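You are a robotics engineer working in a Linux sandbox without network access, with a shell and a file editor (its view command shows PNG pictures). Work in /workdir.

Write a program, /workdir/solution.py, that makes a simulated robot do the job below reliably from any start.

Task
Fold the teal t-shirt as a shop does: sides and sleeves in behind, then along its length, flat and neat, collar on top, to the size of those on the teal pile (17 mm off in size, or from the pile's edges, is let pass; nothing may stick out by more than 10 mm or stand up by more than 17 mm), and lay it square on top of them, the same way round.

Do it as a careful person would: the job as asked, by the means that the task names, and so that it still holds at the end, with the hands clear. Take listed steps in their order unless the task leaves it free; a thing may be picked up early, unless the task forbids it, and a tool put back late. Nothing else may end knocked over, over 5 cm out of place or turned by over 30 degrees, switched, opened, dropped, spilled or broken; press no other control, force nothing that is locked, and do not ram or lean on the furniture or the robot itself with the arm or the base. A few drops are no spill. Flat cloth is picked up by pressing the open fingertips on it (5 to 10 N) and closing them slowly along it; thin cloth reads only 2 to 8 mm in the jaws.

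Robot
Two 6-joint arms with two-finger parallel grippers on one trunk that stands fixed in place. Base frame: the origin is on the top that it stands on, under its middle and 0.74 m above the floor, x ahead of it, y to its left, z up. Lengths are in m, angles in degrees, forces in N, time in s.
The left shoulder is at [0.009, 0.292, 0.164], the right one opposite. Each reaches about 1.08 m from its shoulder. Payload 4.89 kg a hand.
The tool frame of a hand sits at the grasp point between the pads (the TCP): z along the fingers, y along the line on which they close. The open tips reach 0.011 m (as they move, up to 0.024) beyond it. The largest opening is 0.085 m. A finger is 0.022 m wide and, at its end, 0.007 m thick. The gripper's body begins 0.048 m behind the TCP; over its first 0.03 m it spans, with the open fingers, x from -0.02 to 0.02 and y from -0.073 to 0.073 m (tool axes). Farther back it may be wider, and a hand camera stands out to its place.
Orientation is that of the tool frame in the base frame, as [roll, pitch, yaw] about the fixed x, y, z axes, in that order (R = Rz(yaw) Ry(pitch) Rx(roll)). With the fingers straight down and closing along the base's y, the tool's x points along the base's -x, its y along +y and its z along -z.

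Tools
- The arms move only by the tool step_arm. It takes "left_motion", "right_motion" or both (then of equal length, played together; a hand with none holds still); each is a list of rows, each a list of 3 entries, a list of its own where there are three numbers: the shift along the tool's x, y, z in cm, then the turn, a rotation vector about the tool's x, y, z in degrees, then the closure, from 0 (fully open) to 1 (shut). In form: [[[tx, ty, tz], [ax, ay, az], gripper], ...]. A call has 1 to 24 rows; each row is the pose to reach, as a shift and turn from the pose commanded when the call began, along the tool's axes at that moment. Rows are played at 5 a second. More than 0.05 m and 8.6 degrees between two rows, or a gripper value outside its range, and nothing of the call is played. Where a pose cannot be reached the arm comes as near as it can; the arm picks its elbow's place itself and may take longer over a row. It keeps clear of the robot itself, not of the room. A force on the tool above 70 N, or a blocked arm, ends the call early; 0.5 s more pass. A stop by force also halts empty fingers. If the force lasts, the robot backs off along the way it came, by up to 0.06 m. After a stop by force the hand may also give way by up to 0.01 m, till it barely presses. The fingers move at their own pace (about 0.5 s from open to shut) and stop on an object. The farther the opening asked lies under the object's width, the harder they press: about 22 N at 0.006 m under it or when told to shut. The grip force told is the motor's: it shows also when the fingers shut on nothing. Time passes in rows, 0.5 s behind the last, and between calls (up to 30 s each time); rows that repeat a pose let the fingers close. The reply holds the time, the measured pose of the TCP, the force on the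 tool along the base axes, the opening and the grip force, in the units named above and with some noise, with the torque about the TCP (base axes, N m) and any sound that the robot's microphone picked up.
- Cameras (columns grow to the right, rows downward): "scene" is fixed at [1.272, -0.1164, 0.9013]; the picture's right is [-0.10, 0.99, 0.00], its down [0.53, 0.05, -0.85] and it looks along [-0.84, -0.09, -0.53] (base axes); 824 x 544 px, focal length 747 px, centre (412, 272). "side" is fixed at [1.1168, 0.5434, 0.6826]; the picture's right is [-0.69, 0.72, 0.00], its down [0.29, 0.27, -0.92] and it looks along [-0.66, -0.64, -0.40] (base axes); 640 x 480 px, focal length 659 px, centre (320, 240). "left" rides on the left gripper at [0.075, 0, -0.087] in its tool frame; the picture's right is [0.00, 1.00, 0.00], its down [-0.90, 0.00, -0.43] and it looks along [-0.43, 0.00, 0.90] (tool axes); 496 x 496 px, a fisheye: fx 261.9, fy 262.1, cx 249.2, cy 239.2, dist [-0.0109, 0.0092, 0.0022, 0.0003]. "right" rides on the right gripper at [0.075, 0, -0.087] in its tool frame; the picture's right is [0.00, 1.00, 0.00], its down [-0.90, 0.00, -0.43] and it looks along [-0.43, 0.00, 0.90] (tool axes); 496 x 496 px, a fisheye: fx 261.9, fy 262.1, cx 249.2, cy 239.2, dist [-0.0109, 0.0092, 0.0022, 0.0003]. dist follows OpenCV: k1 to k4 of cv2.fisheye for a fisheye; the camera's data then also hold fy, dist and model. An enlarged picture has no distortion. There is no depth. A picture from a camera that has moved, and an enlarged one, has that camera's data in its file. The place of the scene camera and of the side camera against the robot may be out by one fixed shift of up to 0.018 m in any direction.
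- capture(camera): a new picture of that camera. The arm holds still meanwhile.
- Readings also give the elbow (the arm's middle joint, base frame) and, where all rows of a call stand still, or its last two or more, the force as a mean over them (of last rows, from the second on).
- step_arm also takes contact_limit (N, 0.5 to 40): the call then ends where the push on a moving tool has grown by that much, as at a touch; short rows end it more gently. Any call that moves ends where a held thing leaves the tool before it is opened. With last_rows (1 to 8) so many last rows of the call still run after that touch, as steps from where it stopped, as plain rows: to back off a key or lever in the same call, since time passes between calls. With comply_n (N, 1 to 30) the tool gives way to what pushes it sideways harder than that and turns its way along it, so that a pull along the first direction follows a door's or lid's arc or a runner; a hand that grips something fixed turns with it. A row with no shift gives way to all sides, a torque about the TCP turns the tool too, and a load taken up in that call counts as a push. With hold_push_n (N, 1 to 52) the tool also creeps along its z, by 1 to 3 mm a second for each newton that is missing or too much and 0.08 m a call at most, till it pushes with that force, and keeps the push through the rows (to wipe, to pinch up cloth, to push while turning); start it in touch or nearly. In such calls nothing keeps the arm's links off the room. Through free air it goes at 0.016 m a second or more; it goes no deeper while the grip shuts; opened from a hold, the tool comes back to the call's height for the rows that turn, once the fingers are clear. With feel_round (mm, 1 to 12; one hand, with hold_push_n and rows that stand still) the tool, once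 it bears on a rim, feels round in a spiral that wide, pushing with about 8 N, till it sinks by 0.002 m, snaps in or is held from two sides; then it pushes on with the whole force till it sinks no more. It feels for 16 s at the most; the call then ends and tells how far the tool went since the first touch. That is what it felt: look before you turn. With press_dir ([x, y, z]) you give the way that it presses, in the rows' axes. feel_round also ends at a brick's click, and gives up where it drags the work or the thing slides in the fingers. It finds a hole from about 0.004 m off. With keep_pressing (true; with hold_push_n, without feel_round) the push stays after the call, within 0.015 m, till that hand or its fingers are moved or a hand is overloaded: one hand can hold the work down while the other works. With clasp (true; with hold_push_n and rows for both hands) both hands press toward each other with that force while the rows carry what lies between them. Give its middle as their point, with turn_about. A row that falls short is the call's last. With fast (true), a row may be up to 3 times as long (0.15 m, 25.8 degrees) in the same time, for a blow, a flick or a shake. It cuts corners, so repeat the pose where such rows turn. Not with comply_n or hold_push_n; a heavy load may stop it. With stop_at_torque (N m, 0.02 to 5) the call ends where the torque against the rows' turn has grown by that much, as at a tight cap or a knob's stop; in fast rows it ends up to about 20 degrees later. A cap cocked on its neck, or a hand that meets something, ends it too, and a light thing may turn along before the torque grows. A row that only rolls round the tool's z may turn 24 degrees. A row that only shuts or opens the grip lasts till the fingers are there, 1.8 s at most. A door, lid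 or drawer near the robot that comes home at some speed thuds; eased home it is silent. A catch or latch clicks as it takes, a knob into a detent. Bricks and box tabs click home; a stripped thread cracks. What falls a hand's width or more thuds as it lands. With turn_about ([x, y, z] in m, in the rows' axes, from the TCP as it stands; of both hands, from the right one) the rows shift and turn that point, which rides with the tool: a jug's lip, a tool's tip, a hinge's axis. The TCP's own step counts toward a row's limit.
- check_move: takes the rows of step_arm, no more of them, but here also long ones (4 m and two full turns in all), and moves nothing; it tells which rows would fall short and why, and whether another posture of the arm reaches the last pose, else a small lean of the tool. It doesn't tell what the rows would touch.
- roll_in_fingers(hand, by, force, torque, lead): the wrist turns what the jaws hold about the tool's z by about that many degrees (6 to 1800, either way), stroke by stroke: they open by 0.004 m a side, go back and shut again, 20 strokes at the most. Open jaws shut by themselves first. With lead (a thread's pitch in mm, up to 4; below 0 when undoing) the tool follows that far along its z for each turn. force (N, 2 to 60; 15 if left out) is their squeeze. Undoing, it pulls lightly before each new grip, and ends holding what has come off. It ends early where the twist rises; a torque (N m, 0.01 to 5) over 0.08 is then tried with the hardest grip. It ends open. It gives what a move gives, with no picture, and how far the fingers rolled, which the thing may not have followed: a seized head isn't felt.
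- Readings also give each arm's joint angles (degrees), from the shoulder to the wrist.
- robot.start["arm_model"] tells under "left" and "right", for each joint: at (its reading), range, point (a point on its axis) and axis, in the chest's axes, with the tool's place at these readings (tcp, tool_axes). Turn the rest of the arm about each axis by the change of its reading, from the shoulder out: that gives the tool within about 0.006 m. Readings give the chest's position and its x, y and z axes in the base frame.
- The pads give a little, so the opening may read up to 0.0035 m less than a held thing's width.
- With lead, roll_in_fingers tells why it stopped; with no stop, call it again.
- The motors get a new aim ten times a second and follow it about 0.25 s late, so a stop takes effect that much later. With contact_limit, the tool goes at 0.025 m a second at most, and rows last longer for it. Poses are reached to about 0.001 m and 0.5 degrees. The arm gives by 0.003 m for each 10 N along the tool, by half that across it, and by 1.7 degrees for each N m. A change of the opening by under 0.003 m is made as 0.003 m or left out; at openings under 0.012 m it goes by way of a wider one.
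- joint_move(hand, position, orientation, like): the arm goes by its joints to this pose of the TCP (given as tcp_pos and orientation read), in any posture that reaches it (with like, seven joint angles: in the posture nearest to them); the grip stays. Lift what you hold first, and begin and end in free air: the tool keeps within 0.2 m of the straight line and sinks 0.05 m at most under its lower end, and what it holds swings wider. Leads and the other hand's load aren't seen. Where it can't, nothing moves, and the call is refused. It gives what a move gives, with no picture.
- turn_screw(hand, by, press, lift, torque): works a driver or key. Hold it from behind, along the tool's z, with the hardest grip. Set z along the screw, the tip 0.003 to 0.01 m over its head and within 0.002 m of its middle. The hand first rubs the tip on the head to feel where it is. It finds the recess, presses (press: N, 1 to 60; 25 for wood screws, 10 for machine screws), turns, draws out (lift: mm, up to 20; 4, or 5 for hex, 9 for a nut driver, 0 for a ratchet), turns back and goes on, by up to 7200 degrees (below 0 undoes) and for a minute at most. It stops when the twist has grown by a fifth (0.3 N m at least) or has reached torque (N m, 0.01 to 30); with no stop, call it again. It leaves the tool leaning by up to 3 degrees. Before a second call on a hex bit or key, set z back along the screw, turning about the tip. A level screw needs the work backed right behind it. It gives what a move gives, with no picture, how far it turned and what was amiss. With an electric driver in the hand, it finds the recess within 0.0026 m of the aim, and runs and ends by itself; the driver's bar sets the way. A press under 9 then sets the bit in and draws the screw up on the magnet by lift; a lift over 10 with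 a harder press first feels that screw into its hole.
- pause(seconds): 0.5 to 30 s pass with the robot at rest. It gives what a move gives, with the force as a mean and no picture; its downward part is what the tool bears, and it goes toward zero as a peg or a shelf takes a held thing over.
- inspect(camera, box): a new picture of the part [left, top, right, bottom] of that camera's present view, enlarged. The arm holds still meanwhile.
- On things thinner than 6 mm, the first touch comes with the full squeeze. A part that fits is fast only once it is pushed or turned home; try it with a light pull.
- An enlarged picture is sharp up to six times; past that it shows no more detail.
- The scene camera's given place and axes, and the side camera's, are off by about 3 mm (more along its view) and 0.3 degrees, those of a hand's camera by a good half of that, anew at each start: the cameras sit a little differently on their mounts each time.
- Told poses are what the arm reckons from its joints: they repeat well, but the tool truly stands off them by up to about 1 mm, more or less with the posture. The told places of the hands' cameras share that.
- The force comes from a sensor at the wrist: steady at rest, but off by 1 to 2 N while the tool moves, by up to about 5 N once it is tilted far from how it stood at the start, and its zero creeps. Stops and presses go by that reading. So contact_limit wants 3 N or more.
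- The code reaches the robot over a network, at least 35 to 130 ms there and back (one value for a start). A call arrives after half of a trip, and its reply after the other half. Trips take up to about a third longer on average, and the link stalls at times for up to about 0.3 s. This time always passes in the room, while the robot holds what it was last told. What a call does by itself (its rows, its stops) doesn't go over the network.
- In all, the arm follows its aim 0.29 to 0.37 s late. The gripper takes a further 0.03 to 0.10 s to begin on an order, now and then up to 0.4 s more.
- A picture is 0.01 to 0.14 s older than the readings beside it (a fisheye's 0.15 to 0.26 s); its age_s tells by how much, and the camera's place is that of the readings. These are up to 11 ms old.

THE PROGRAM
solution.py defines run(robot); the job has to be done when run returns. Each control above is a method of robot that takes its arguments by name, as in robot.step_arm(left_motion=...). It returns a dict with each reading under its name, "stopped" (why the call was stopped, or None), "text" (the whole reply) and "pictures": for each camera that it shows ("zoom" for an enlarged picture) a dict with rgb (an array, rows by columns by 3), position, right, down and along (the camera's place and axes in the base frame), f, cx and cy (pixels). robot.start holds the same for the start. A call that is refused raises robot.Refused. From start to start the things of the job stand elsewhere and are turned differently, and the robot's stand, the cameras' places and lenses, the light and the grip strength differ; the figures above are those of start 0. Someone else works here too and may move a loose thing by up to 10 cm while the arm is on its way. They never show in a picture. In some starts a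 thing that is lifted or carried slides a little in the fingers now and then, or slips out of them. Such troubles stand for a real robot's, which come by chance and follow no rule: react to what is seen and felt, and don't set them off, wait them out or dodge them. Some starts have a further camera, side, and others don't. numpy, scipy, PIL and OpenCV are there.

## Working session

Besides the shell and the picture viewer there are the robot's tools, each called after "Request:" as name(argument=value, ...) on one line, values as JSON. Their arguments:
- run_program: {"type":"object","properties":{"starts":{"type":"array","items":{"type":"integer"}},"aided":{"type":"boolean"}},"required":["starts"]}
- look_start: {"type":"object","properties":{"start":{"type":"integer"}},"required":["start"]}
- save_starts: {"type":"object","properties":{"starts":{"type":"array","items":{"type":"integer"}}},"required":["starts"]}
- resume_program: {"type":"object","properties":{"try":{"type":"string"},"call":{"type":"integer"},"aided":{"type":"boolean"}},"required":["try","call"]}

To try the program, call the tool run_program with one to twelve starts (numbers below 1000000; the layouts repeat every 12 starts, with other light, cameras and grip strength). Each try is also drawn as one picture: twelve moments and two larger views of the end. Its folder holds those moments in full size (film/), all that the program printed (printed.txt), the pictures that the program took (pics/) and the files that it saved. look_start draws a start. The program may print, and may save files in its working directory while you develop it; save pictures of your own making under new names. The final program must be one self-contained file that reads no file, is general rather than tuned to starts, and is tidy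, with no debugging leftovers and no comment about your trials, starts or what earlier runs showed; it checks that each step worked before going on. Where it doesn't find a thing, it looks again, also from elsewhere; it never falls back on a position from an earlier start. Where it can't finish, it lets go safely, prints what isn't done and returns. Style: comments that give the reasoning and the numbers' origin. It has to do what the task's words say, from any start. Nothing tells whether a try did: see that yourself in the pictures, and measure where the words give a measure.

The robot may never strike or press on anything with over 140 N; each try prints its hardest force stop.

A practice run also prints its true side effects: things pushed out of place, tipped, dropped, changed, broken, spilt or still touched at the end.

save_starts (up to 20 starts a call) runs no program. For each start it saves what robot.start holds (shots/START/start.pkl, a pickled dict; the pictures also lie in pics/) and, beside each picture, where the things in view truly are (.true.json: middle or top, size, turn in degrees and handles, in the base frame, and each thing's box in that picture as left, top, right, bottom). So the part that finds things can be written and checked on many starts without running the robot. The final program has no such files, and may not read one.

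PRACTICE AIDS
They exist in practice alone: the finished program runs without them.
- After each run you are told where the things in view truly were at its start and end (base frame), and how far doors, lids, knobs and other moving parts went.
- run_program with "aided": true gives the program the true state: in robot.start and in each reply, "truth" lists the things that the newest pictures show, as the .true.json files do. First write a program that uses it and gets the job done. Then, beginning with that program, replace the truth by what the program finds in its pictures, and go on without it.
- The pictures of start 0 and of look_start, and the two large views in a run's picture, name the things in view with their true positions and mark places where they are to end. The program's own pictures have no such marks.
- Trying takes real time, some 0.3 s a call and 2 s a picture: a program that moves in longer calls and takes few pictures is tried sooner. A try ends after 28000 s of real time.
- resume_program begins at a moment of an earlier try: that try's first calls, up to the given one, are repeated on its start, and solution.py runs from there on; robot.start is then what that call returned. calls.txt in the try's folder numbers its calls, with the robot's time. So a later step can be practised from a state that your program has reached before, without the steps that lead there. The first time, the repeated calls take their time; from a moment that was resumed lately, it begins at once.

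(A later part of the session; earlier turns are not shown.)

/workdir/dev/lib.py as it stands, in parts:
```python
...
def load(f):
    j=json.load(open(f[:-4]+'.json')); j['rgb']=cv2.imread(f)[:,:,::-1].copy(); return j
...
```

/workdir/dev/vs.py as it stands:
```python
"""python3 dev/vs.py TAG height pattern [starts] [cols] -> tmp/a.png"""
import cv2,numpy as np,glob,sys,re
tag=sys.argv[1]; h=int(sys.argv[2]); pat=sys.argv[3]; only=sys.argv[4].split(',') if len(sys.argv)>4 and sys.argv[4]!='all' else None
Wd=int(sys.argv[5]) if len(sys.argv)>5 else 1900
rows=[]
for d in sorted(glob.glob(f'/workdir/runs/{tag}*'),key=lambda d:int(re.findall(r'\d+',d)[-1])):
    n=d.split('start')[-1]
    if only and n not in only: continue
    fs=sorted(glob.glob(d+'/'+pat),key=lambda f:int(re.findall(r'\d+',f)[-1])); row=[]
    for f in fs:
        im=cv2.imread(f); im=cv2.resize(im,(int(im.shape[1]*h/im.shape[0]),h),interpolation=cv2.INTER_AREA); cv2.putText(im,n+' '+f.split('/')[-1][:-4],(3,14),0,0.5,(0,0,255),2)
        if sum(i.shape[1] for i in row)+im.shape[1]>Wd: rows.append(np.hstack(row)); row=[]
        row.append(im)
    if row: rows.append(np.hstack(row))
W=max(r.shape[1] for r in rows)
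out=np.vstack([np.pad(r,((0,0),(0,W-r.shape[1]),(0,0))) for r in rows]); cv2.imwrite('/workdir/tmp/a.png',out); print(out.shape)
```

View /workdir/start0/pics/000_scene.png

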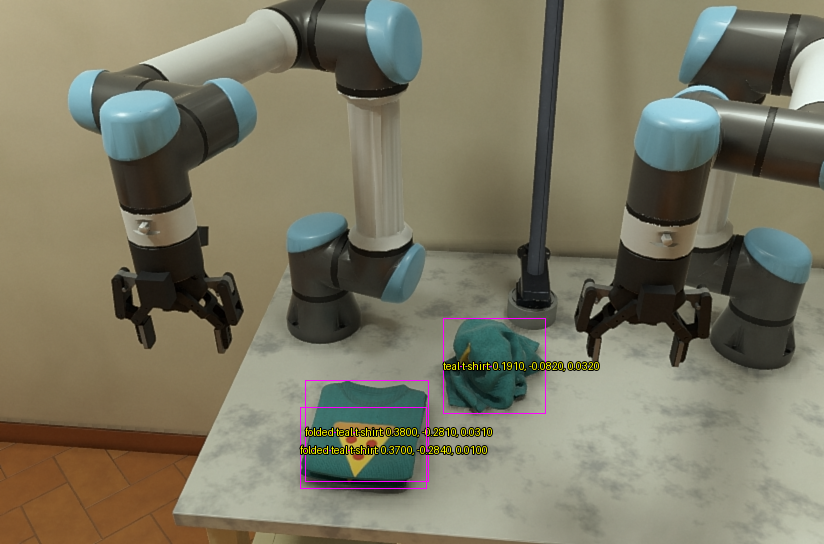

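```bash
cd /workdir; python3 dev/vs.py 019 200 'v[0-9]*.jpg' 11,9 1900; grep -v '^  step' runs/019_start11/log.txt | cut -c1-230 | head -90
```

```text
(800, 1732, 3)
V {'n': 11, 'tries': 2, 'rounds': 10, 'scoop': 0, 'hold': 'C', 'clear': 0.11, 'lays': ['G', 'B', 'D', 'C', 'F'], 'lay': 'E'}
bearings (0.377-0.340j -0.984+0.177j) 0.556 0.231-0.023j 0.040
TRUTH view 1 t 6.000 ((0.327 -0.030 0.002) (0.248 -0.016 0.002) (0.238 0.101 0.001) (0.265 -0.100 0.001)) (0.171 0.052 0.002) top 0.108 open 0.200 rect (0.193 0.112)
lie 0.131 116.4 False ((0.000 0.000) (0.000 0.000) (0.391 0.000)) 0.215
pinched ((right 0.003 6.800))
TRUTH view 2 t 24.4 ((0.354 -0.091 0.005) (0.424 0.096 0.002) (0.387 0.110 0.001) (0.399 -0.181 0.108)) (0.301 -0.092 0.002) top 0.188 open 0.290 rect (0.284 0.162)
pinched ((left 0.003 7.800))
span 0.343 0.800
span 0.363 0.900
span 0.383 1.400
span 0.403 3.000
taut 0.403 3.000
TRUTH view 3 t 51.1 ((0.420 0.127 0.002) (0.374 0.300 0.161) (0.369 0.284 0.166) (0.332 -0.093 0.001)) (0.365 0.147 0.001) top 0.193 open 0.270 rect (0.415 0.079)
pinched ((right 0.002 5.600))
span 0.414 1.000
span 0.434 0.900
span 0.454 1.400
span 0.474 2.900
taut 0.474 2.900
TRUTH view 4 t 77.2 ((0.357 0.089 0.002) (0.528 0.295 0.002) (0.515 0.290 0.006) (0.488 -0.178 0.002)) (0.404 0.068 0.015) top 0.037 open 0.380 rect (0.135 0.408)
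diagonal None (0.000 0.000 0.000 0.000) 8.338
TROUBLE no sleeve came to lie flat
TRUTH view 5 t 80.0 ((0.357 0.089 0.002) (0.528 0.295 0.002) (0.515 0.290 0.006) (0.488 -0.178 0.002)) (0.404 0.068 0.015) top 0.037 open 0.380 rect (0.135 0.408)
lie 0.263 33.3 False ((0.000 0.693) (0.585 0.000) (0.000 0.000)) 0.411
pinched ((right 0.000 5.000))
pinched ((right 0.002 6.200))
TRUTH view 6 t 105.0 ((0.357 -0.051 0.002) (0.440 0.199 0.002) (0.385 0.181 0.006) (0.357 -0.180 0.177)) (0.338 -0.042 0.004) top 0.191 open 0.330 rect (0.376 0.158)
pinched ((left 0.003 7.500))
span 0.440 0.900
span 0.460 1.600
span 0.480 2.000
span 0.500 3.500
taut 0.500 3.500
TRUTH view 7 t 131.4 ((0.354 0.075 0.002) (0.509 0.305 0.003) (0.233 0.174 0.006) (0.528 -0.199 0.004)) (0.307 -0.066 0.005) top 0.025 open 0.680 rect (0.504 0.311)
diagonal None (0.490 0.789 0.490 0.803) 31.2
pinched ((right 0.002 8.000))
TRUTH view 8 t 154.2 ((0.418 0.223 0.002) (0.319 0.075 0.008) (0.352 -0.180 0.181) (0.362 0.168 0.002)) (0.273 -0.037 0.002) top 0.188 open 0.340 rect (0.091 0.334)
pinched ((left 0.002 5.300))
span 0.447 0.600
span 0.467 0.500
span 0.487 0.700
span 0.507 1.600
span 0.527 2.400
taut 0.527 2.400
TRUTH view 9 t 182.7 ((0.507 0.292 0.002) (0.342 0.075 0.015) (0.513 -0.218 0.014) (0.249 0.167 0.004)) (0.309 -0.085 0.005) top 0.036 open 0.680 rect (0.507 0.300)
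diagonal right (0.483 0.792 0.487 0.782) 0.000
pinched ((left 0.002 11.0))
span 0.460 1.200
span 0.480 1.700
span 0.500 3.100
taut 0.500 3.100
LAY G
TRUTH view 10 t 209.9 ((0.543 0.209 0.013) (0.562 -0.106 0.001) (0.219 -0.199 0.012) (0.217 0.280 0.008)) (0.170 0.050 0.002) top 0.031 open 0.910 rect (0.316 0.334)
lie 0.841 0.697 True ((0.710 0.830) (0.959 0.999) (0.967 0.948)) 1.021
pinched ((left 0.002 2.100) (right 0.002 2.200))
span 0.460 0.800
span 0.480 0.800
span 0.500 2.400
taut 0.500 2.400
LAY B
TRUTH view 11 t 238.1 ((0.573 0.211 0.010) (0.575 -0.111 -0.002) (0.227 -0.198 0.007) (0.225 0.275 0.012)) (0.193 0.041 0.002) top 0.034 open 0.880 rect (0.322 0.354)
lie 0.764 0.622 True ((0.674 0.547) (0.994 0.995) (0.989 0.988)) 0.971
pinched ((left 0.002 5.300) (right 0.002 5.500))
span 0.460 0.300
span 0.480 1.300
span 0.500 2.400
taut 0.500 2.400
LAY D
TRUTH view 12 t 266.0 ((0.576 0.207 0.005) (0.568 -0.119 0.004) (0.223 -0.197 0.010) (0.235 0.290 0.012)) (0.159 0.052 0.002) top 0.021 open 0.970 rect (0.351 0.487)
lie 0.894 -1.087 True ((0.851 0.832) (0.996 0.999) (0.990 0.987)) 1.076
pinched ((left 0.002 12.7) (right 0.002 6.600))
span 0.460 1.000
span 0.480 1.700
span 0.500 4.400
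taut 0.500 4.400
LAY C
TRUTH view 13 t 293.9 ((0.572 0.212 0.008) (0.575 -0.112 -0.002) (0.226 -0.196 0.005) (0.221 0.272 0.009)) (0.207 0.050 0.002) top 0.038 open 0.870 rect (0.324 0.356)
lie 0.713 0.972 True ((0.641 0.605) (0.998 0.995) (0.000 0.979)) 0.953
pinched ((left 0.002 7.800) (right 0.002 4.600))
span 0.453 0.600
span 0.473 0.800
span 0.493 2.200
taut 0.493 2.200
LAY F
TRUTH view 14 t 322.4 ((0.568 0.214 0.003) (0.571 -0.112 0.001) (0.230 -0.202 0.004) (0.229 0.290 0.012)) (0.150 0.046 0.002) top 0.014 open 0.990 rect (0.326 0.349)
lie 0.856 0.412 True ((0.864 0.848) (1.000 0.999) (0.975 0.980)) 1.101
TEXT (right hand out of reach, approached as far as the arm can: row 15 (row 15: the arm would meet the other arm; short by 0.014 m and 0.0 degrees))
TROUBLE a hand fell short of its aim
```

View /workdir/tmp/a.png

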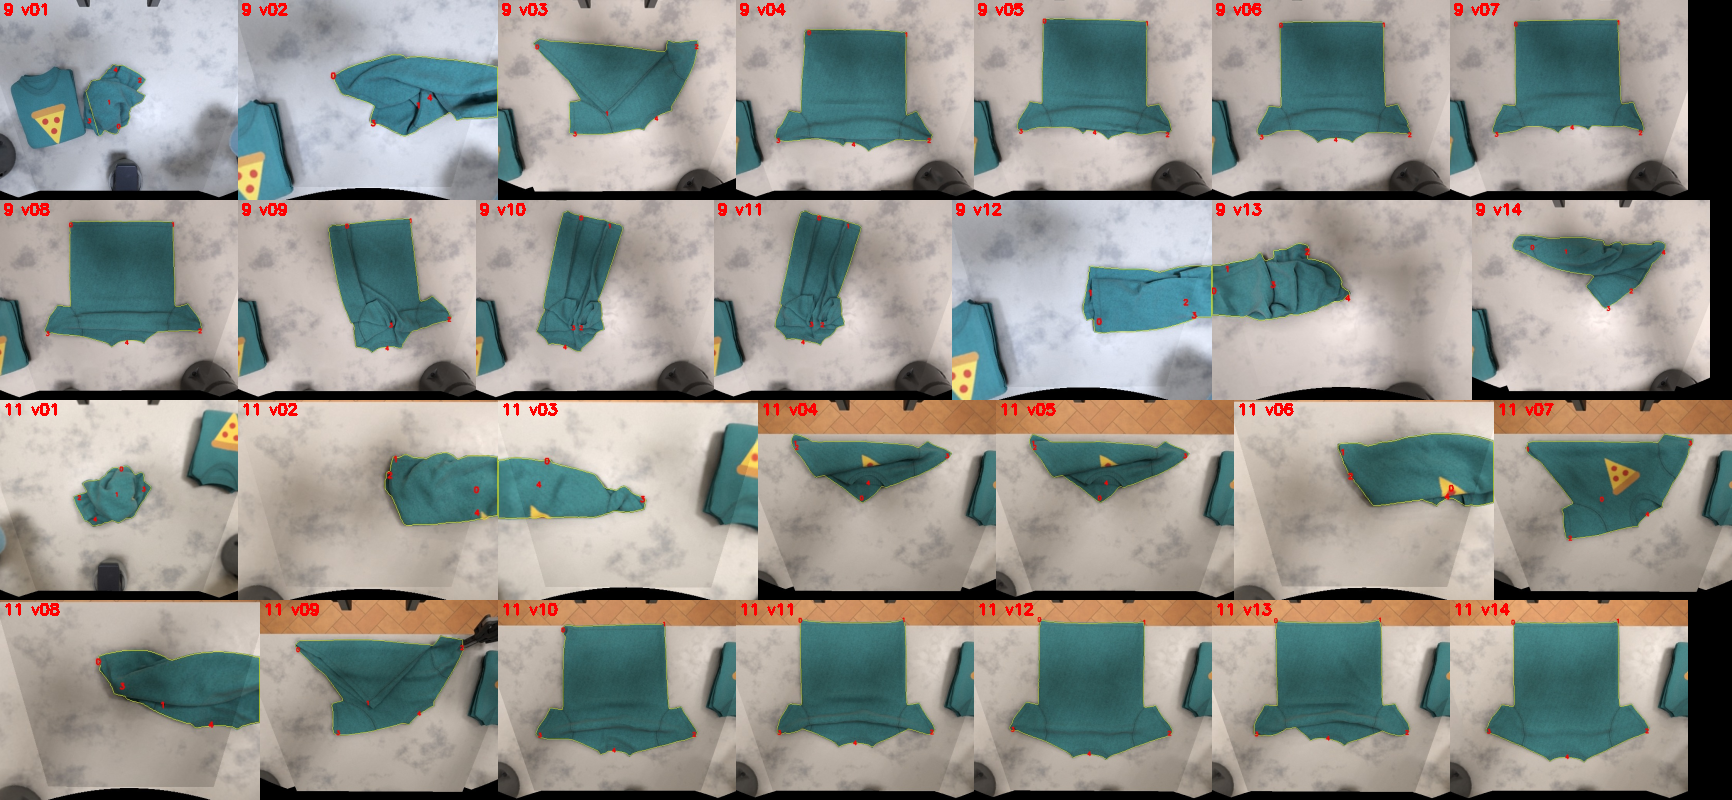

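```bash
cd /workdir; for d in runs/018_start*; do if grep -q '^strip' $d/log.txt; then echo == $d; awk '/^strip/{f=1} f' $d/log.txt | cut -c1-200 | head -24; fi; done | head -90; python3 - <<'E'
import json,glob
for f in glob.glob('/workdir/shots/0/pics/*scene*.true.json')+glob.glob('/workdir/shots/0/*scene*.true.json'):
    print(json.dumps(json.load(open(f)))[:2500])
E
```

```text
== runs/018_start2
strip 0.705 0.019 0.021
  step 18 t 306.9 real 1378  err 0.001 (l (0.176 0.018 0.027) [0.4, 0.4, 0.6] 0.0355) (r (0.195 -0.131 0.027) [0.0, 0.1, 4.0] 0.0355)
  step 2 t 308.5 real 1385  err 0.001 (l (0.194 0.021 0.027) [0.1, -0.3, 1.2] 0.0019) (r (0.213 -0.128 0.028) [-1.1, -0.4, 3.5] 0.0000)
pinched ((left 0.002) (right 0.000))
  step 20 t 313.2 real 1406  err 0.001 (l (0.569 0.086 0.042) [0.6, 0.5, 0.9] 0.0019) (r (0.600 -0.061 0.043) [-0.2, 0.2, 0.7] 0.0000)
  step 5 t 314.9 real 1413  err 0.001 (l (0.614 0.095 0.102) [0.6, 0.3, -0.5] 0.0200) (r (0.638 -0.053 0.102) [0.6, 0.1, 0.3] 0.0181)
  step 19 t 319.3 real 1417  err 0.001 (l (0.500 -0.000 0.324) [0.3, 0.2, -0.3] 0.0400) (r (0.420 -0.499 0.324) [0.1, -0.2, -0.1] 0.0400)
TRUTH view 17 t 319.3 ((0.593 0.052 -0.160) (0.584 -0.042 -0.079) (0.523 0.035 0.006) (0.469 0.011 0.024)) (0.523 0.087 0.025) top 0.049 open 0.240 rect (0.118 0.189)
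EDGES packet 0.420+0.058j -17.4 sides -90/101 -95/107 -96/103 -98/97 ends 4/181 1/170 0/147 8/135 18/147
TRUTH shot 19 top 0.049
shift 0.000+0.000j
  step 1 t 320.5 real 1421  err 0.001 (r (0.420 -0.499 0.324) [0.8, 0.0, 0.6] 0.0400)
  step 10 t 323.5 real 1425  err 0.001 (l (0.527 0.025 0.032) [0.4, 1.1, 1.1] 0.0847)
  step 1 t 324.4 real 1428  err 0.001 (l (0.527 0.024 0.029) [0.2, 0.5, 1.4] 0.0847)
  step 1 t 325.2 real 1433  err 0.001 (l (0.527 0.024 0.025) [0.8, 0.1, 1.4] 0.0851)
  step 1 t 326.0 real 1437  err 0.003 (l (0.527 0.024 0.022) [0.6, 1.1, 5.4] 0.0851)
  step 19 t 330.5 real 1467  err 0.002 (l (0.341 0.001 0.022) [1.6, 0.2, 5.1] 0.0851)
  step 2 t 331.5 real 1473  err 0.001 (l (0.340 0.001 0.101) [0.5, 0.1, 0.3] 0.0847)
  step 14 t 334.9 real 1477  err 0.001 (l (0.420 0.001 0.325) [0.5, 0.7, 0.3] 0.0403)
TRUTH view 20 t 334.9 ((0.468 -0.233 0.020) (0.332 -0.137 0.016) (0.378 -0.038 0.005) (0.355 0.016 0.021)) (0.428 -0.043 0.026) top 0.043 open 0.370 rect (0.188 0.240)
EDGES packet 0.473-0.080j 177.4 sides -107/136 -138/126 -151/114 -161/104 ends -18/198 -6/204 3/204 5/201 -3/199
  step 13 t 338.3 real 1481  err 0.001 (r (0.387 -0.388 0.324) [0.7, -0.2, 0.2] 0.0400) (l (0.420 0.500 0.324) [0.3, 0.4, -0.1] 0.0403)
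pile 0.308-0.392j -174.0 (((0.307 -0.389 0.031) 185.0) ((0.295 -0.385 0.010) 180.0))
  step 17 t 342.6 real 1488  err 0.001 (l (0.329 0.019 0.029) [0.3, 0.5, 0.9] 0.0403) (r (0.320 -0.165 0.028) [0.6, 0.1, 1.2] 0.0400)
== runs/018_start7
strip 0.541 0.020 0.021
  step 17 t 169.4 real 871  err 0.001 (l (0.159 0.091 0.027) [-0.7, 0.3, 2.3] 0.0361) (r (0.155 -0.059 0.027) [-0.1, 0.2, 2.0] 0.0361)
  step 2 t 170.5 real 878  err 0.001 (l (0.160 0.091 0.028) [0.7, -0.6, 3.7] 0.0000) (r (0.155 -0.059 0.028) [0.0, 0.7, 3.8] 0.0012)
pinched ((left 0.000) (right 0.001))
  step 19 t 175.0 real 901  err 0.001 (l (0.568 0.074 0.042) [0.3, -0.3, 0.2] 0.0000) (r (0.560 -0.077 0.042) [-0.8, -0.2, 0.4] 0.0012)
  step 5 t 176.9 real 910  err 0.001 (l (0.613 0.073 0.103) [0.0, 0.0, -0.5] 0.0179) (r (0.605 -0.078 0.102) [0.0, -0.2, -0.2] 0.0191)
  step 19 t 181.4 real 914  err 0.001 (r (0.500 0.002 0.324) [0.1, -0.1, -0.3] 0.0405) (l (0.420 0.500 0.324) [-0.2, -0.4, 0.2] 0.0400)
TRUTH view 11 t 181.4 ((0.589 0.073 0.010) (0.630 -0.022 0.014) (0.484 0.017 0.005) (0.512 -0.030 0.009)) (0.528 -0.060 0.023) top 0.060 open 0.320 rect (0.191 0.218)
EDGES packet 0.407-0.050j 23.0 sides -100/96 -102/102 -109/102 -112/100 -101/97 ends -3/214 -1/215 2/216 0/217 -1/222
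TRUTH shot 13 top 0.060
shift 0.120-0.100j
  step 1 t 184.5 real 921  err 0.000 (l (0.420 0.500 0.324) [-0.1, -0.4, -0.1] 0.0400)
  step 8 t 187.2 real 924  err 0.001 (r (0.510 -0.007 0.032) [-0.1, -0.1, 0.6] 0.0851)
  step 1 t 188.1 real 927  err 0.001 (r (0.510 -0.007 0.028) [-0.1, 0.3, 0.4] 0.0851)
  step 1 t 189.0 real 931  err 0.001 (r (0.510 -0.007 0.024) [-0.1, 0.0, 1.0] 0.0851)
  step 1 t 189.8 real 935  err 0.001 (r (0.510 -0.007 0.020) [0.0, -0.2, 1.1] 0.0851)
  step 1 t 190.8 real 939  err 0.002 (r (0.510 -0.007 0.017) [-0.3, -0.3, 3.7] 0.0851)
  step 6 t 192.7 real 950  err 0.001 (r (0.341 -0.001 0.017) [1.8, 0.2, 4.8] 0.0851)
  step 2 t 193.8 real 956  err 0.001 (r (0.340 -0.001 0.096) [-0.1, 0.1, 0.1] 0.0851)
  step 12 t 196.9 real 958  err 0.002 (r (0.419 -0.501 0.325) [0.1, 0.1, 0.3] 0.0400)
  step 10 t 200.0 real 960  err 0.001 (l (0.268 0.647 0.059) [0.0, -0.1, 0.1] 0.0849)
  step 1 t 200.9 real 961  err 0.001 (l (0.269 0.647 0.054) [0.0, -0.3, 0.4] 0.0849)
  step 1 t 201.7 real 962  err 0.001 (l (0.269 0.647 0.050) [0.4, 0.2, 2.0] 0.0851)
  step 1 t 202.6 real 963  err 0.002 (l (0.269 0.648 0.049) [0.3, 0.1, 2.7] 0.0851)
{"time_s": 0.0, "things": [{"name": "teal t-shirt", "centre": [0.191, -0.082, 0.032], "corners": [[0.291, -0.052, 0.011], [0.108, 0.011, 0.012], [0.08, -0.097, 0.006], [0.29, -0.152, 0.004]], "top_z": 0.108, "own_corners": [[0.268, -0.042, 0.002], [0.2, -0.083, 0.002], [0.115, -0.002, 0.001], [0.268, -0.136, 0.001]], "lies_open": 0.21, "neck": [0.097, -0.083, 0.002], "box": [443, 318, 545, 413]}, {"name": "folded teal t-shirt", "centre": [0.38, -0.281, 0.031], "size": [0.189, 0.229, 0.021], "yaw": 90.0, "tilt": 0, "foot_top_z": [0.021, 0.042], "box": [305, 380, 428, 481]}, {"name": "folded teal t-shirt", "centre": [0.37, -0.284, 0.01],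 "size": [0.189, 0.229, 0.021], "yaw": 87.0, "tilt": 0, "foot_top_z": [-0.002, 0.022], "box": [300, 407, 426, 488]}]}
```

```bash
cd /workdir; grep -B4 -A2 '^TEXT' runs/019_start11/log.txt | cut -c1-250; grep -h -B1 -A1 '^TEXT' runs/018_*/log.txt runs/019_*/log.txt | grep -v '^--' | cut -c1-230 | head -40; cat dev/t5.py; cat dev/r4.py | head -30; tail -5 runs/019_start11/calls.txt | cut -c1-300
```

```text
  step 15 t 322.4 real 1901  err 0.001 (l (0.406 0.039 0.405) [-0.1, -0.2, 0.2] 0.0400) (r (0.420 -0.500 0.325) [0.6, -0.5, -0.2] 0.0400)
TRUTH view 14 t 322.4 ((0.568 0.214 0.003) (0.571 -0.112 0.001) (0.230 -0.202 0.004) (0.229 0.290 0.012)) (0.150 0.046 0.002) top 0.014 open 0.990 rect (0.326 0.349)
lie 0.856 0.412 True ((0.864 0.848) (1.000 0.999) (0.975 0.980)) 1.101
  step 19 t 326.8 real 1906  err 0.168 (r (0.528 0.067 0.130) [0.9, -1.2, 0.7] 0.0260)
TEXT (right hand out of reach, approached as far as the arm can: row 15 (row 15: the arm would meet the other arm; short by 0.014 m and 0.0 degrees))
TROUBLE a hand fell short of its aim
  step 3 t 328.2 real 1907  err 0.001 (l (0.406 0.039 0.404) [-0.3, -0.1, 0.3] 0.0400) (r (0.530 0.066 0.184) [1.0, -0.9, -0.2] 0.0400)
  step 13 t 191.7 real 906 stopped in row 13 (right hand): the held thing left the tool; the commanded pose is now the measured one err 0.001 (l (0.534 0.243 0.034) [-0.8, -0.8, 1.4] 0.0023) (r (0.533 -0.243 0.034) [-0.7, -0.4, 0.
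TEXT ()
TROUBLE stopped in row 13 (right hand): the held thing left the tool; the commanded pose is now the measured one
  step 17 t 9.900 real 15  err 0.054 (l (0.192 0.399 0.080) [1.5, -0.9, -0.8] 0.0300)
TEXT (left hand out of reach, approached as far as the arm can: row 14 (row 14: the arm would meet the robot's body; short by 0.004 m and 0.0 degrees))
TROUBLE a hand fell short of its aim
  step 10 t 32.3 real 198 stopped in row 2 (left hand): the held thing left the tool; the commanded pose is now the measured one err 0.375 (r (0.419 -0.484 0.324) [-0.1, -0.3, 0.4] 0.0400)
TEXT ()
TROUBLE stopped in row 2 (left hand): the held thing left the tool; the commanded pose is now the measured one
  step 14 t 63.1 real 351 stopped in row 14 (left hand): the held thing left the tool; the commanded pose is now the measured one err 0.000 (l (0.360 0.310 0.424) [-0.2, -0.4, -0.7] 0.0000) (r (0.360 -0.130 0.424) [0.0, 0.2, -0.4]
TEXT ()
TROUBLE stopped in row 14 (left hand): the held thing left the tool; the commanded pose is now the measured one
  step 19 t 326.8 real 1906  err 0.168 (r (0.528 0.067 0.130) [0.9, -1.2, 0.7] 0.0260)
TEXT (right hand out of reach, approached as far as the arm can: row 15 (row 15: the arm would meet the other arm; short by 0.014 m and 0.0 degrees))
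TROUBLE a hand fell short of its aim
  step 21 t 179.8 real 1130  err 0.118 (r (0.212 0.200 0.158) [-0.7, -1.4, 1.3] 0.0300)
TEXT (right hand out of reach, approached as far as the arm can: row 18 (row 18: the arm would meet the other arm; short by 0.011 m and 1.0 degrees))
TROUBLE a hand fell short of its aim
  step 13 t 187.8 real 1139  err 0.125 (r (0.220 0.199 0.166) [-0.5, -1.6, 0.7] 0.0300)
TEXT (right hand out of reach, approached as far as the arm can: row 10 (row 10: the arm would meet the other arm; short by 0.016 m and 3.0 degrees))
TROUBLE a hand fell short of its aim
  step 21 t 213.4 real 1195  err 0.116 (r (0.227 0.195 0.158) [-0.3, -0.8, -0.4] 0.0304)
TEXT (right hand out of reach, approached as far as the arm can: row 18 (row 18: the arm would meet the other arm; short by 0.008 m and 1.0 degrees))
TROUBLE a hand fell short of its aim
  step 17 t 123.9 real 908 stopped in row 17 (right hand): the held thing left the tool; the commanded pose is now the measured one err 0.001 (l (0.242 0.284 0.027) [2.9, -0.1, 3.3] 0.0021) (r (0.241 -0.204 0.028) [-1.9, -1.4, 0.4
TEXT ()
TROUBLE stopped in row 17 (right hand): the held thing left the tool; the commanded pose is now the measured one
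exec(open('src/arm.py').read())
names='base sh upper elbow fore w1 w2 flange grip fing cam box'.split()
def gap(l,r):
    a=arm_rods('left',l[None])[0]; b=arm_rods('right',r[None])[0]
    d=(rod_gap(a[:,:,None],b[:,None])-RADII[:,None]-RADII)[0]; k=np.argsort(d.ravel())[:3]
    return [(names[i//12],names[i%12],round(d.ravel()[i],3)) for i in k]
for yaw in(-90,-45,0,45,90): print(yaw,gap(pose(0.42+0.579j,0.3),pose(0.212+0.2j,0.134,yaw)))
def go(robot,b):
    b.cams={'side':b.cap('side')}
    close,w,bite,height,l0,l1,rel=[None,('t',0.025,0.018,0.03,0,0,'slide'),('t',0.025,0.018,None,0,35,'slide'),('s',0.035,0.015,0.035,30,40,'back'),('t',0.04,0.028,0.03,0,40,'slide')][VAR]
    t=np.array([0,1.]); e=np.array([-1.,0])
    spots={'left':(np.array([0.447,-0.045]),0.018),'right':(np.array([0.181,-0.143]),0.005)}
    G={}; M={}
    for h,(p,line) in spots.items():
        M[h]=p+bite*t
        if close=='t': G[h]=pose([*(M[h]-w/2*t),0],0,(0,0),w)
        else: G[h]=pose([*(M[h]+(0.005*e if h=='left' else 0)),0.011*np.sin(np.radians(l0))],-90 if h=='left' else 90,(0,l0),w)
    b.move(left=pose([0.45,0,0.2],G['left'][3],w=w),right=pose([0.25,-0.2,0.2],G['right'][3],w=w))
    pinch(b,G,over=0.06); shot(b,'side',(0.28,0.0,0.02),0.22)
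    ways={}
    for h,(p,line) in spots.items():
        q=b.q[h]; r=line-M[h][1]; out=[]
        for k in range(1,9):
            a=np.pi*k/8; v=q.copy()
            if height is None: v[1]=line-r*np.cos(a); v[2]=0.002+0.008*k/8+0.9*r*np.sin(a)
            else: u=k/8; v[1]=q[1]+(line+r-q[1])*u; v[2]=0.002+0.008*u+height*min(1,u*8,(1-u)*4)
            v[5]=l0+(-l1-l0)*k/8; out.append(v)
        ways[h]=out
    b.move(step=0.03,**{h:v[:5] for h,v in ways.items()}); shot(b,'side',(0.28,0.04,0.02),0.22)
    b.move(step=0.03,**{h:v[5:] for h,v in ways.items()}); shot(b,'side',(0.28,0.04,0.02),0.22)
    d=lambda y,z: np.r_[0,y,z,0,0,0,0]
    b.move(step=0.02,**{h:[b.at(h,w=0.02),b.at(h,w=0.02)+d(0.03,0.0 if rel=='slide' else 0.01),b.at(h,w=0.02)+d(0.05,0.06)] for h in HANDS})
    b.move(left=pose([0.45,0.4,0.25],0,w=0.04),right=pose([0.3,-0.2,0.25],0,w=0.04)); shot(b,'side',(0.28,0.04,0.02),0.22)
    b.move(right=pose([0.34,0.05,0.33],0,w=0.04)); snap(b,'right',(0.26,0.06),0.21)
167 322.4 s step_arm
168 322.5 s capture
169 322.6 s inspect
170 326.8 s step_arm
171 328.2 s step_arm
```

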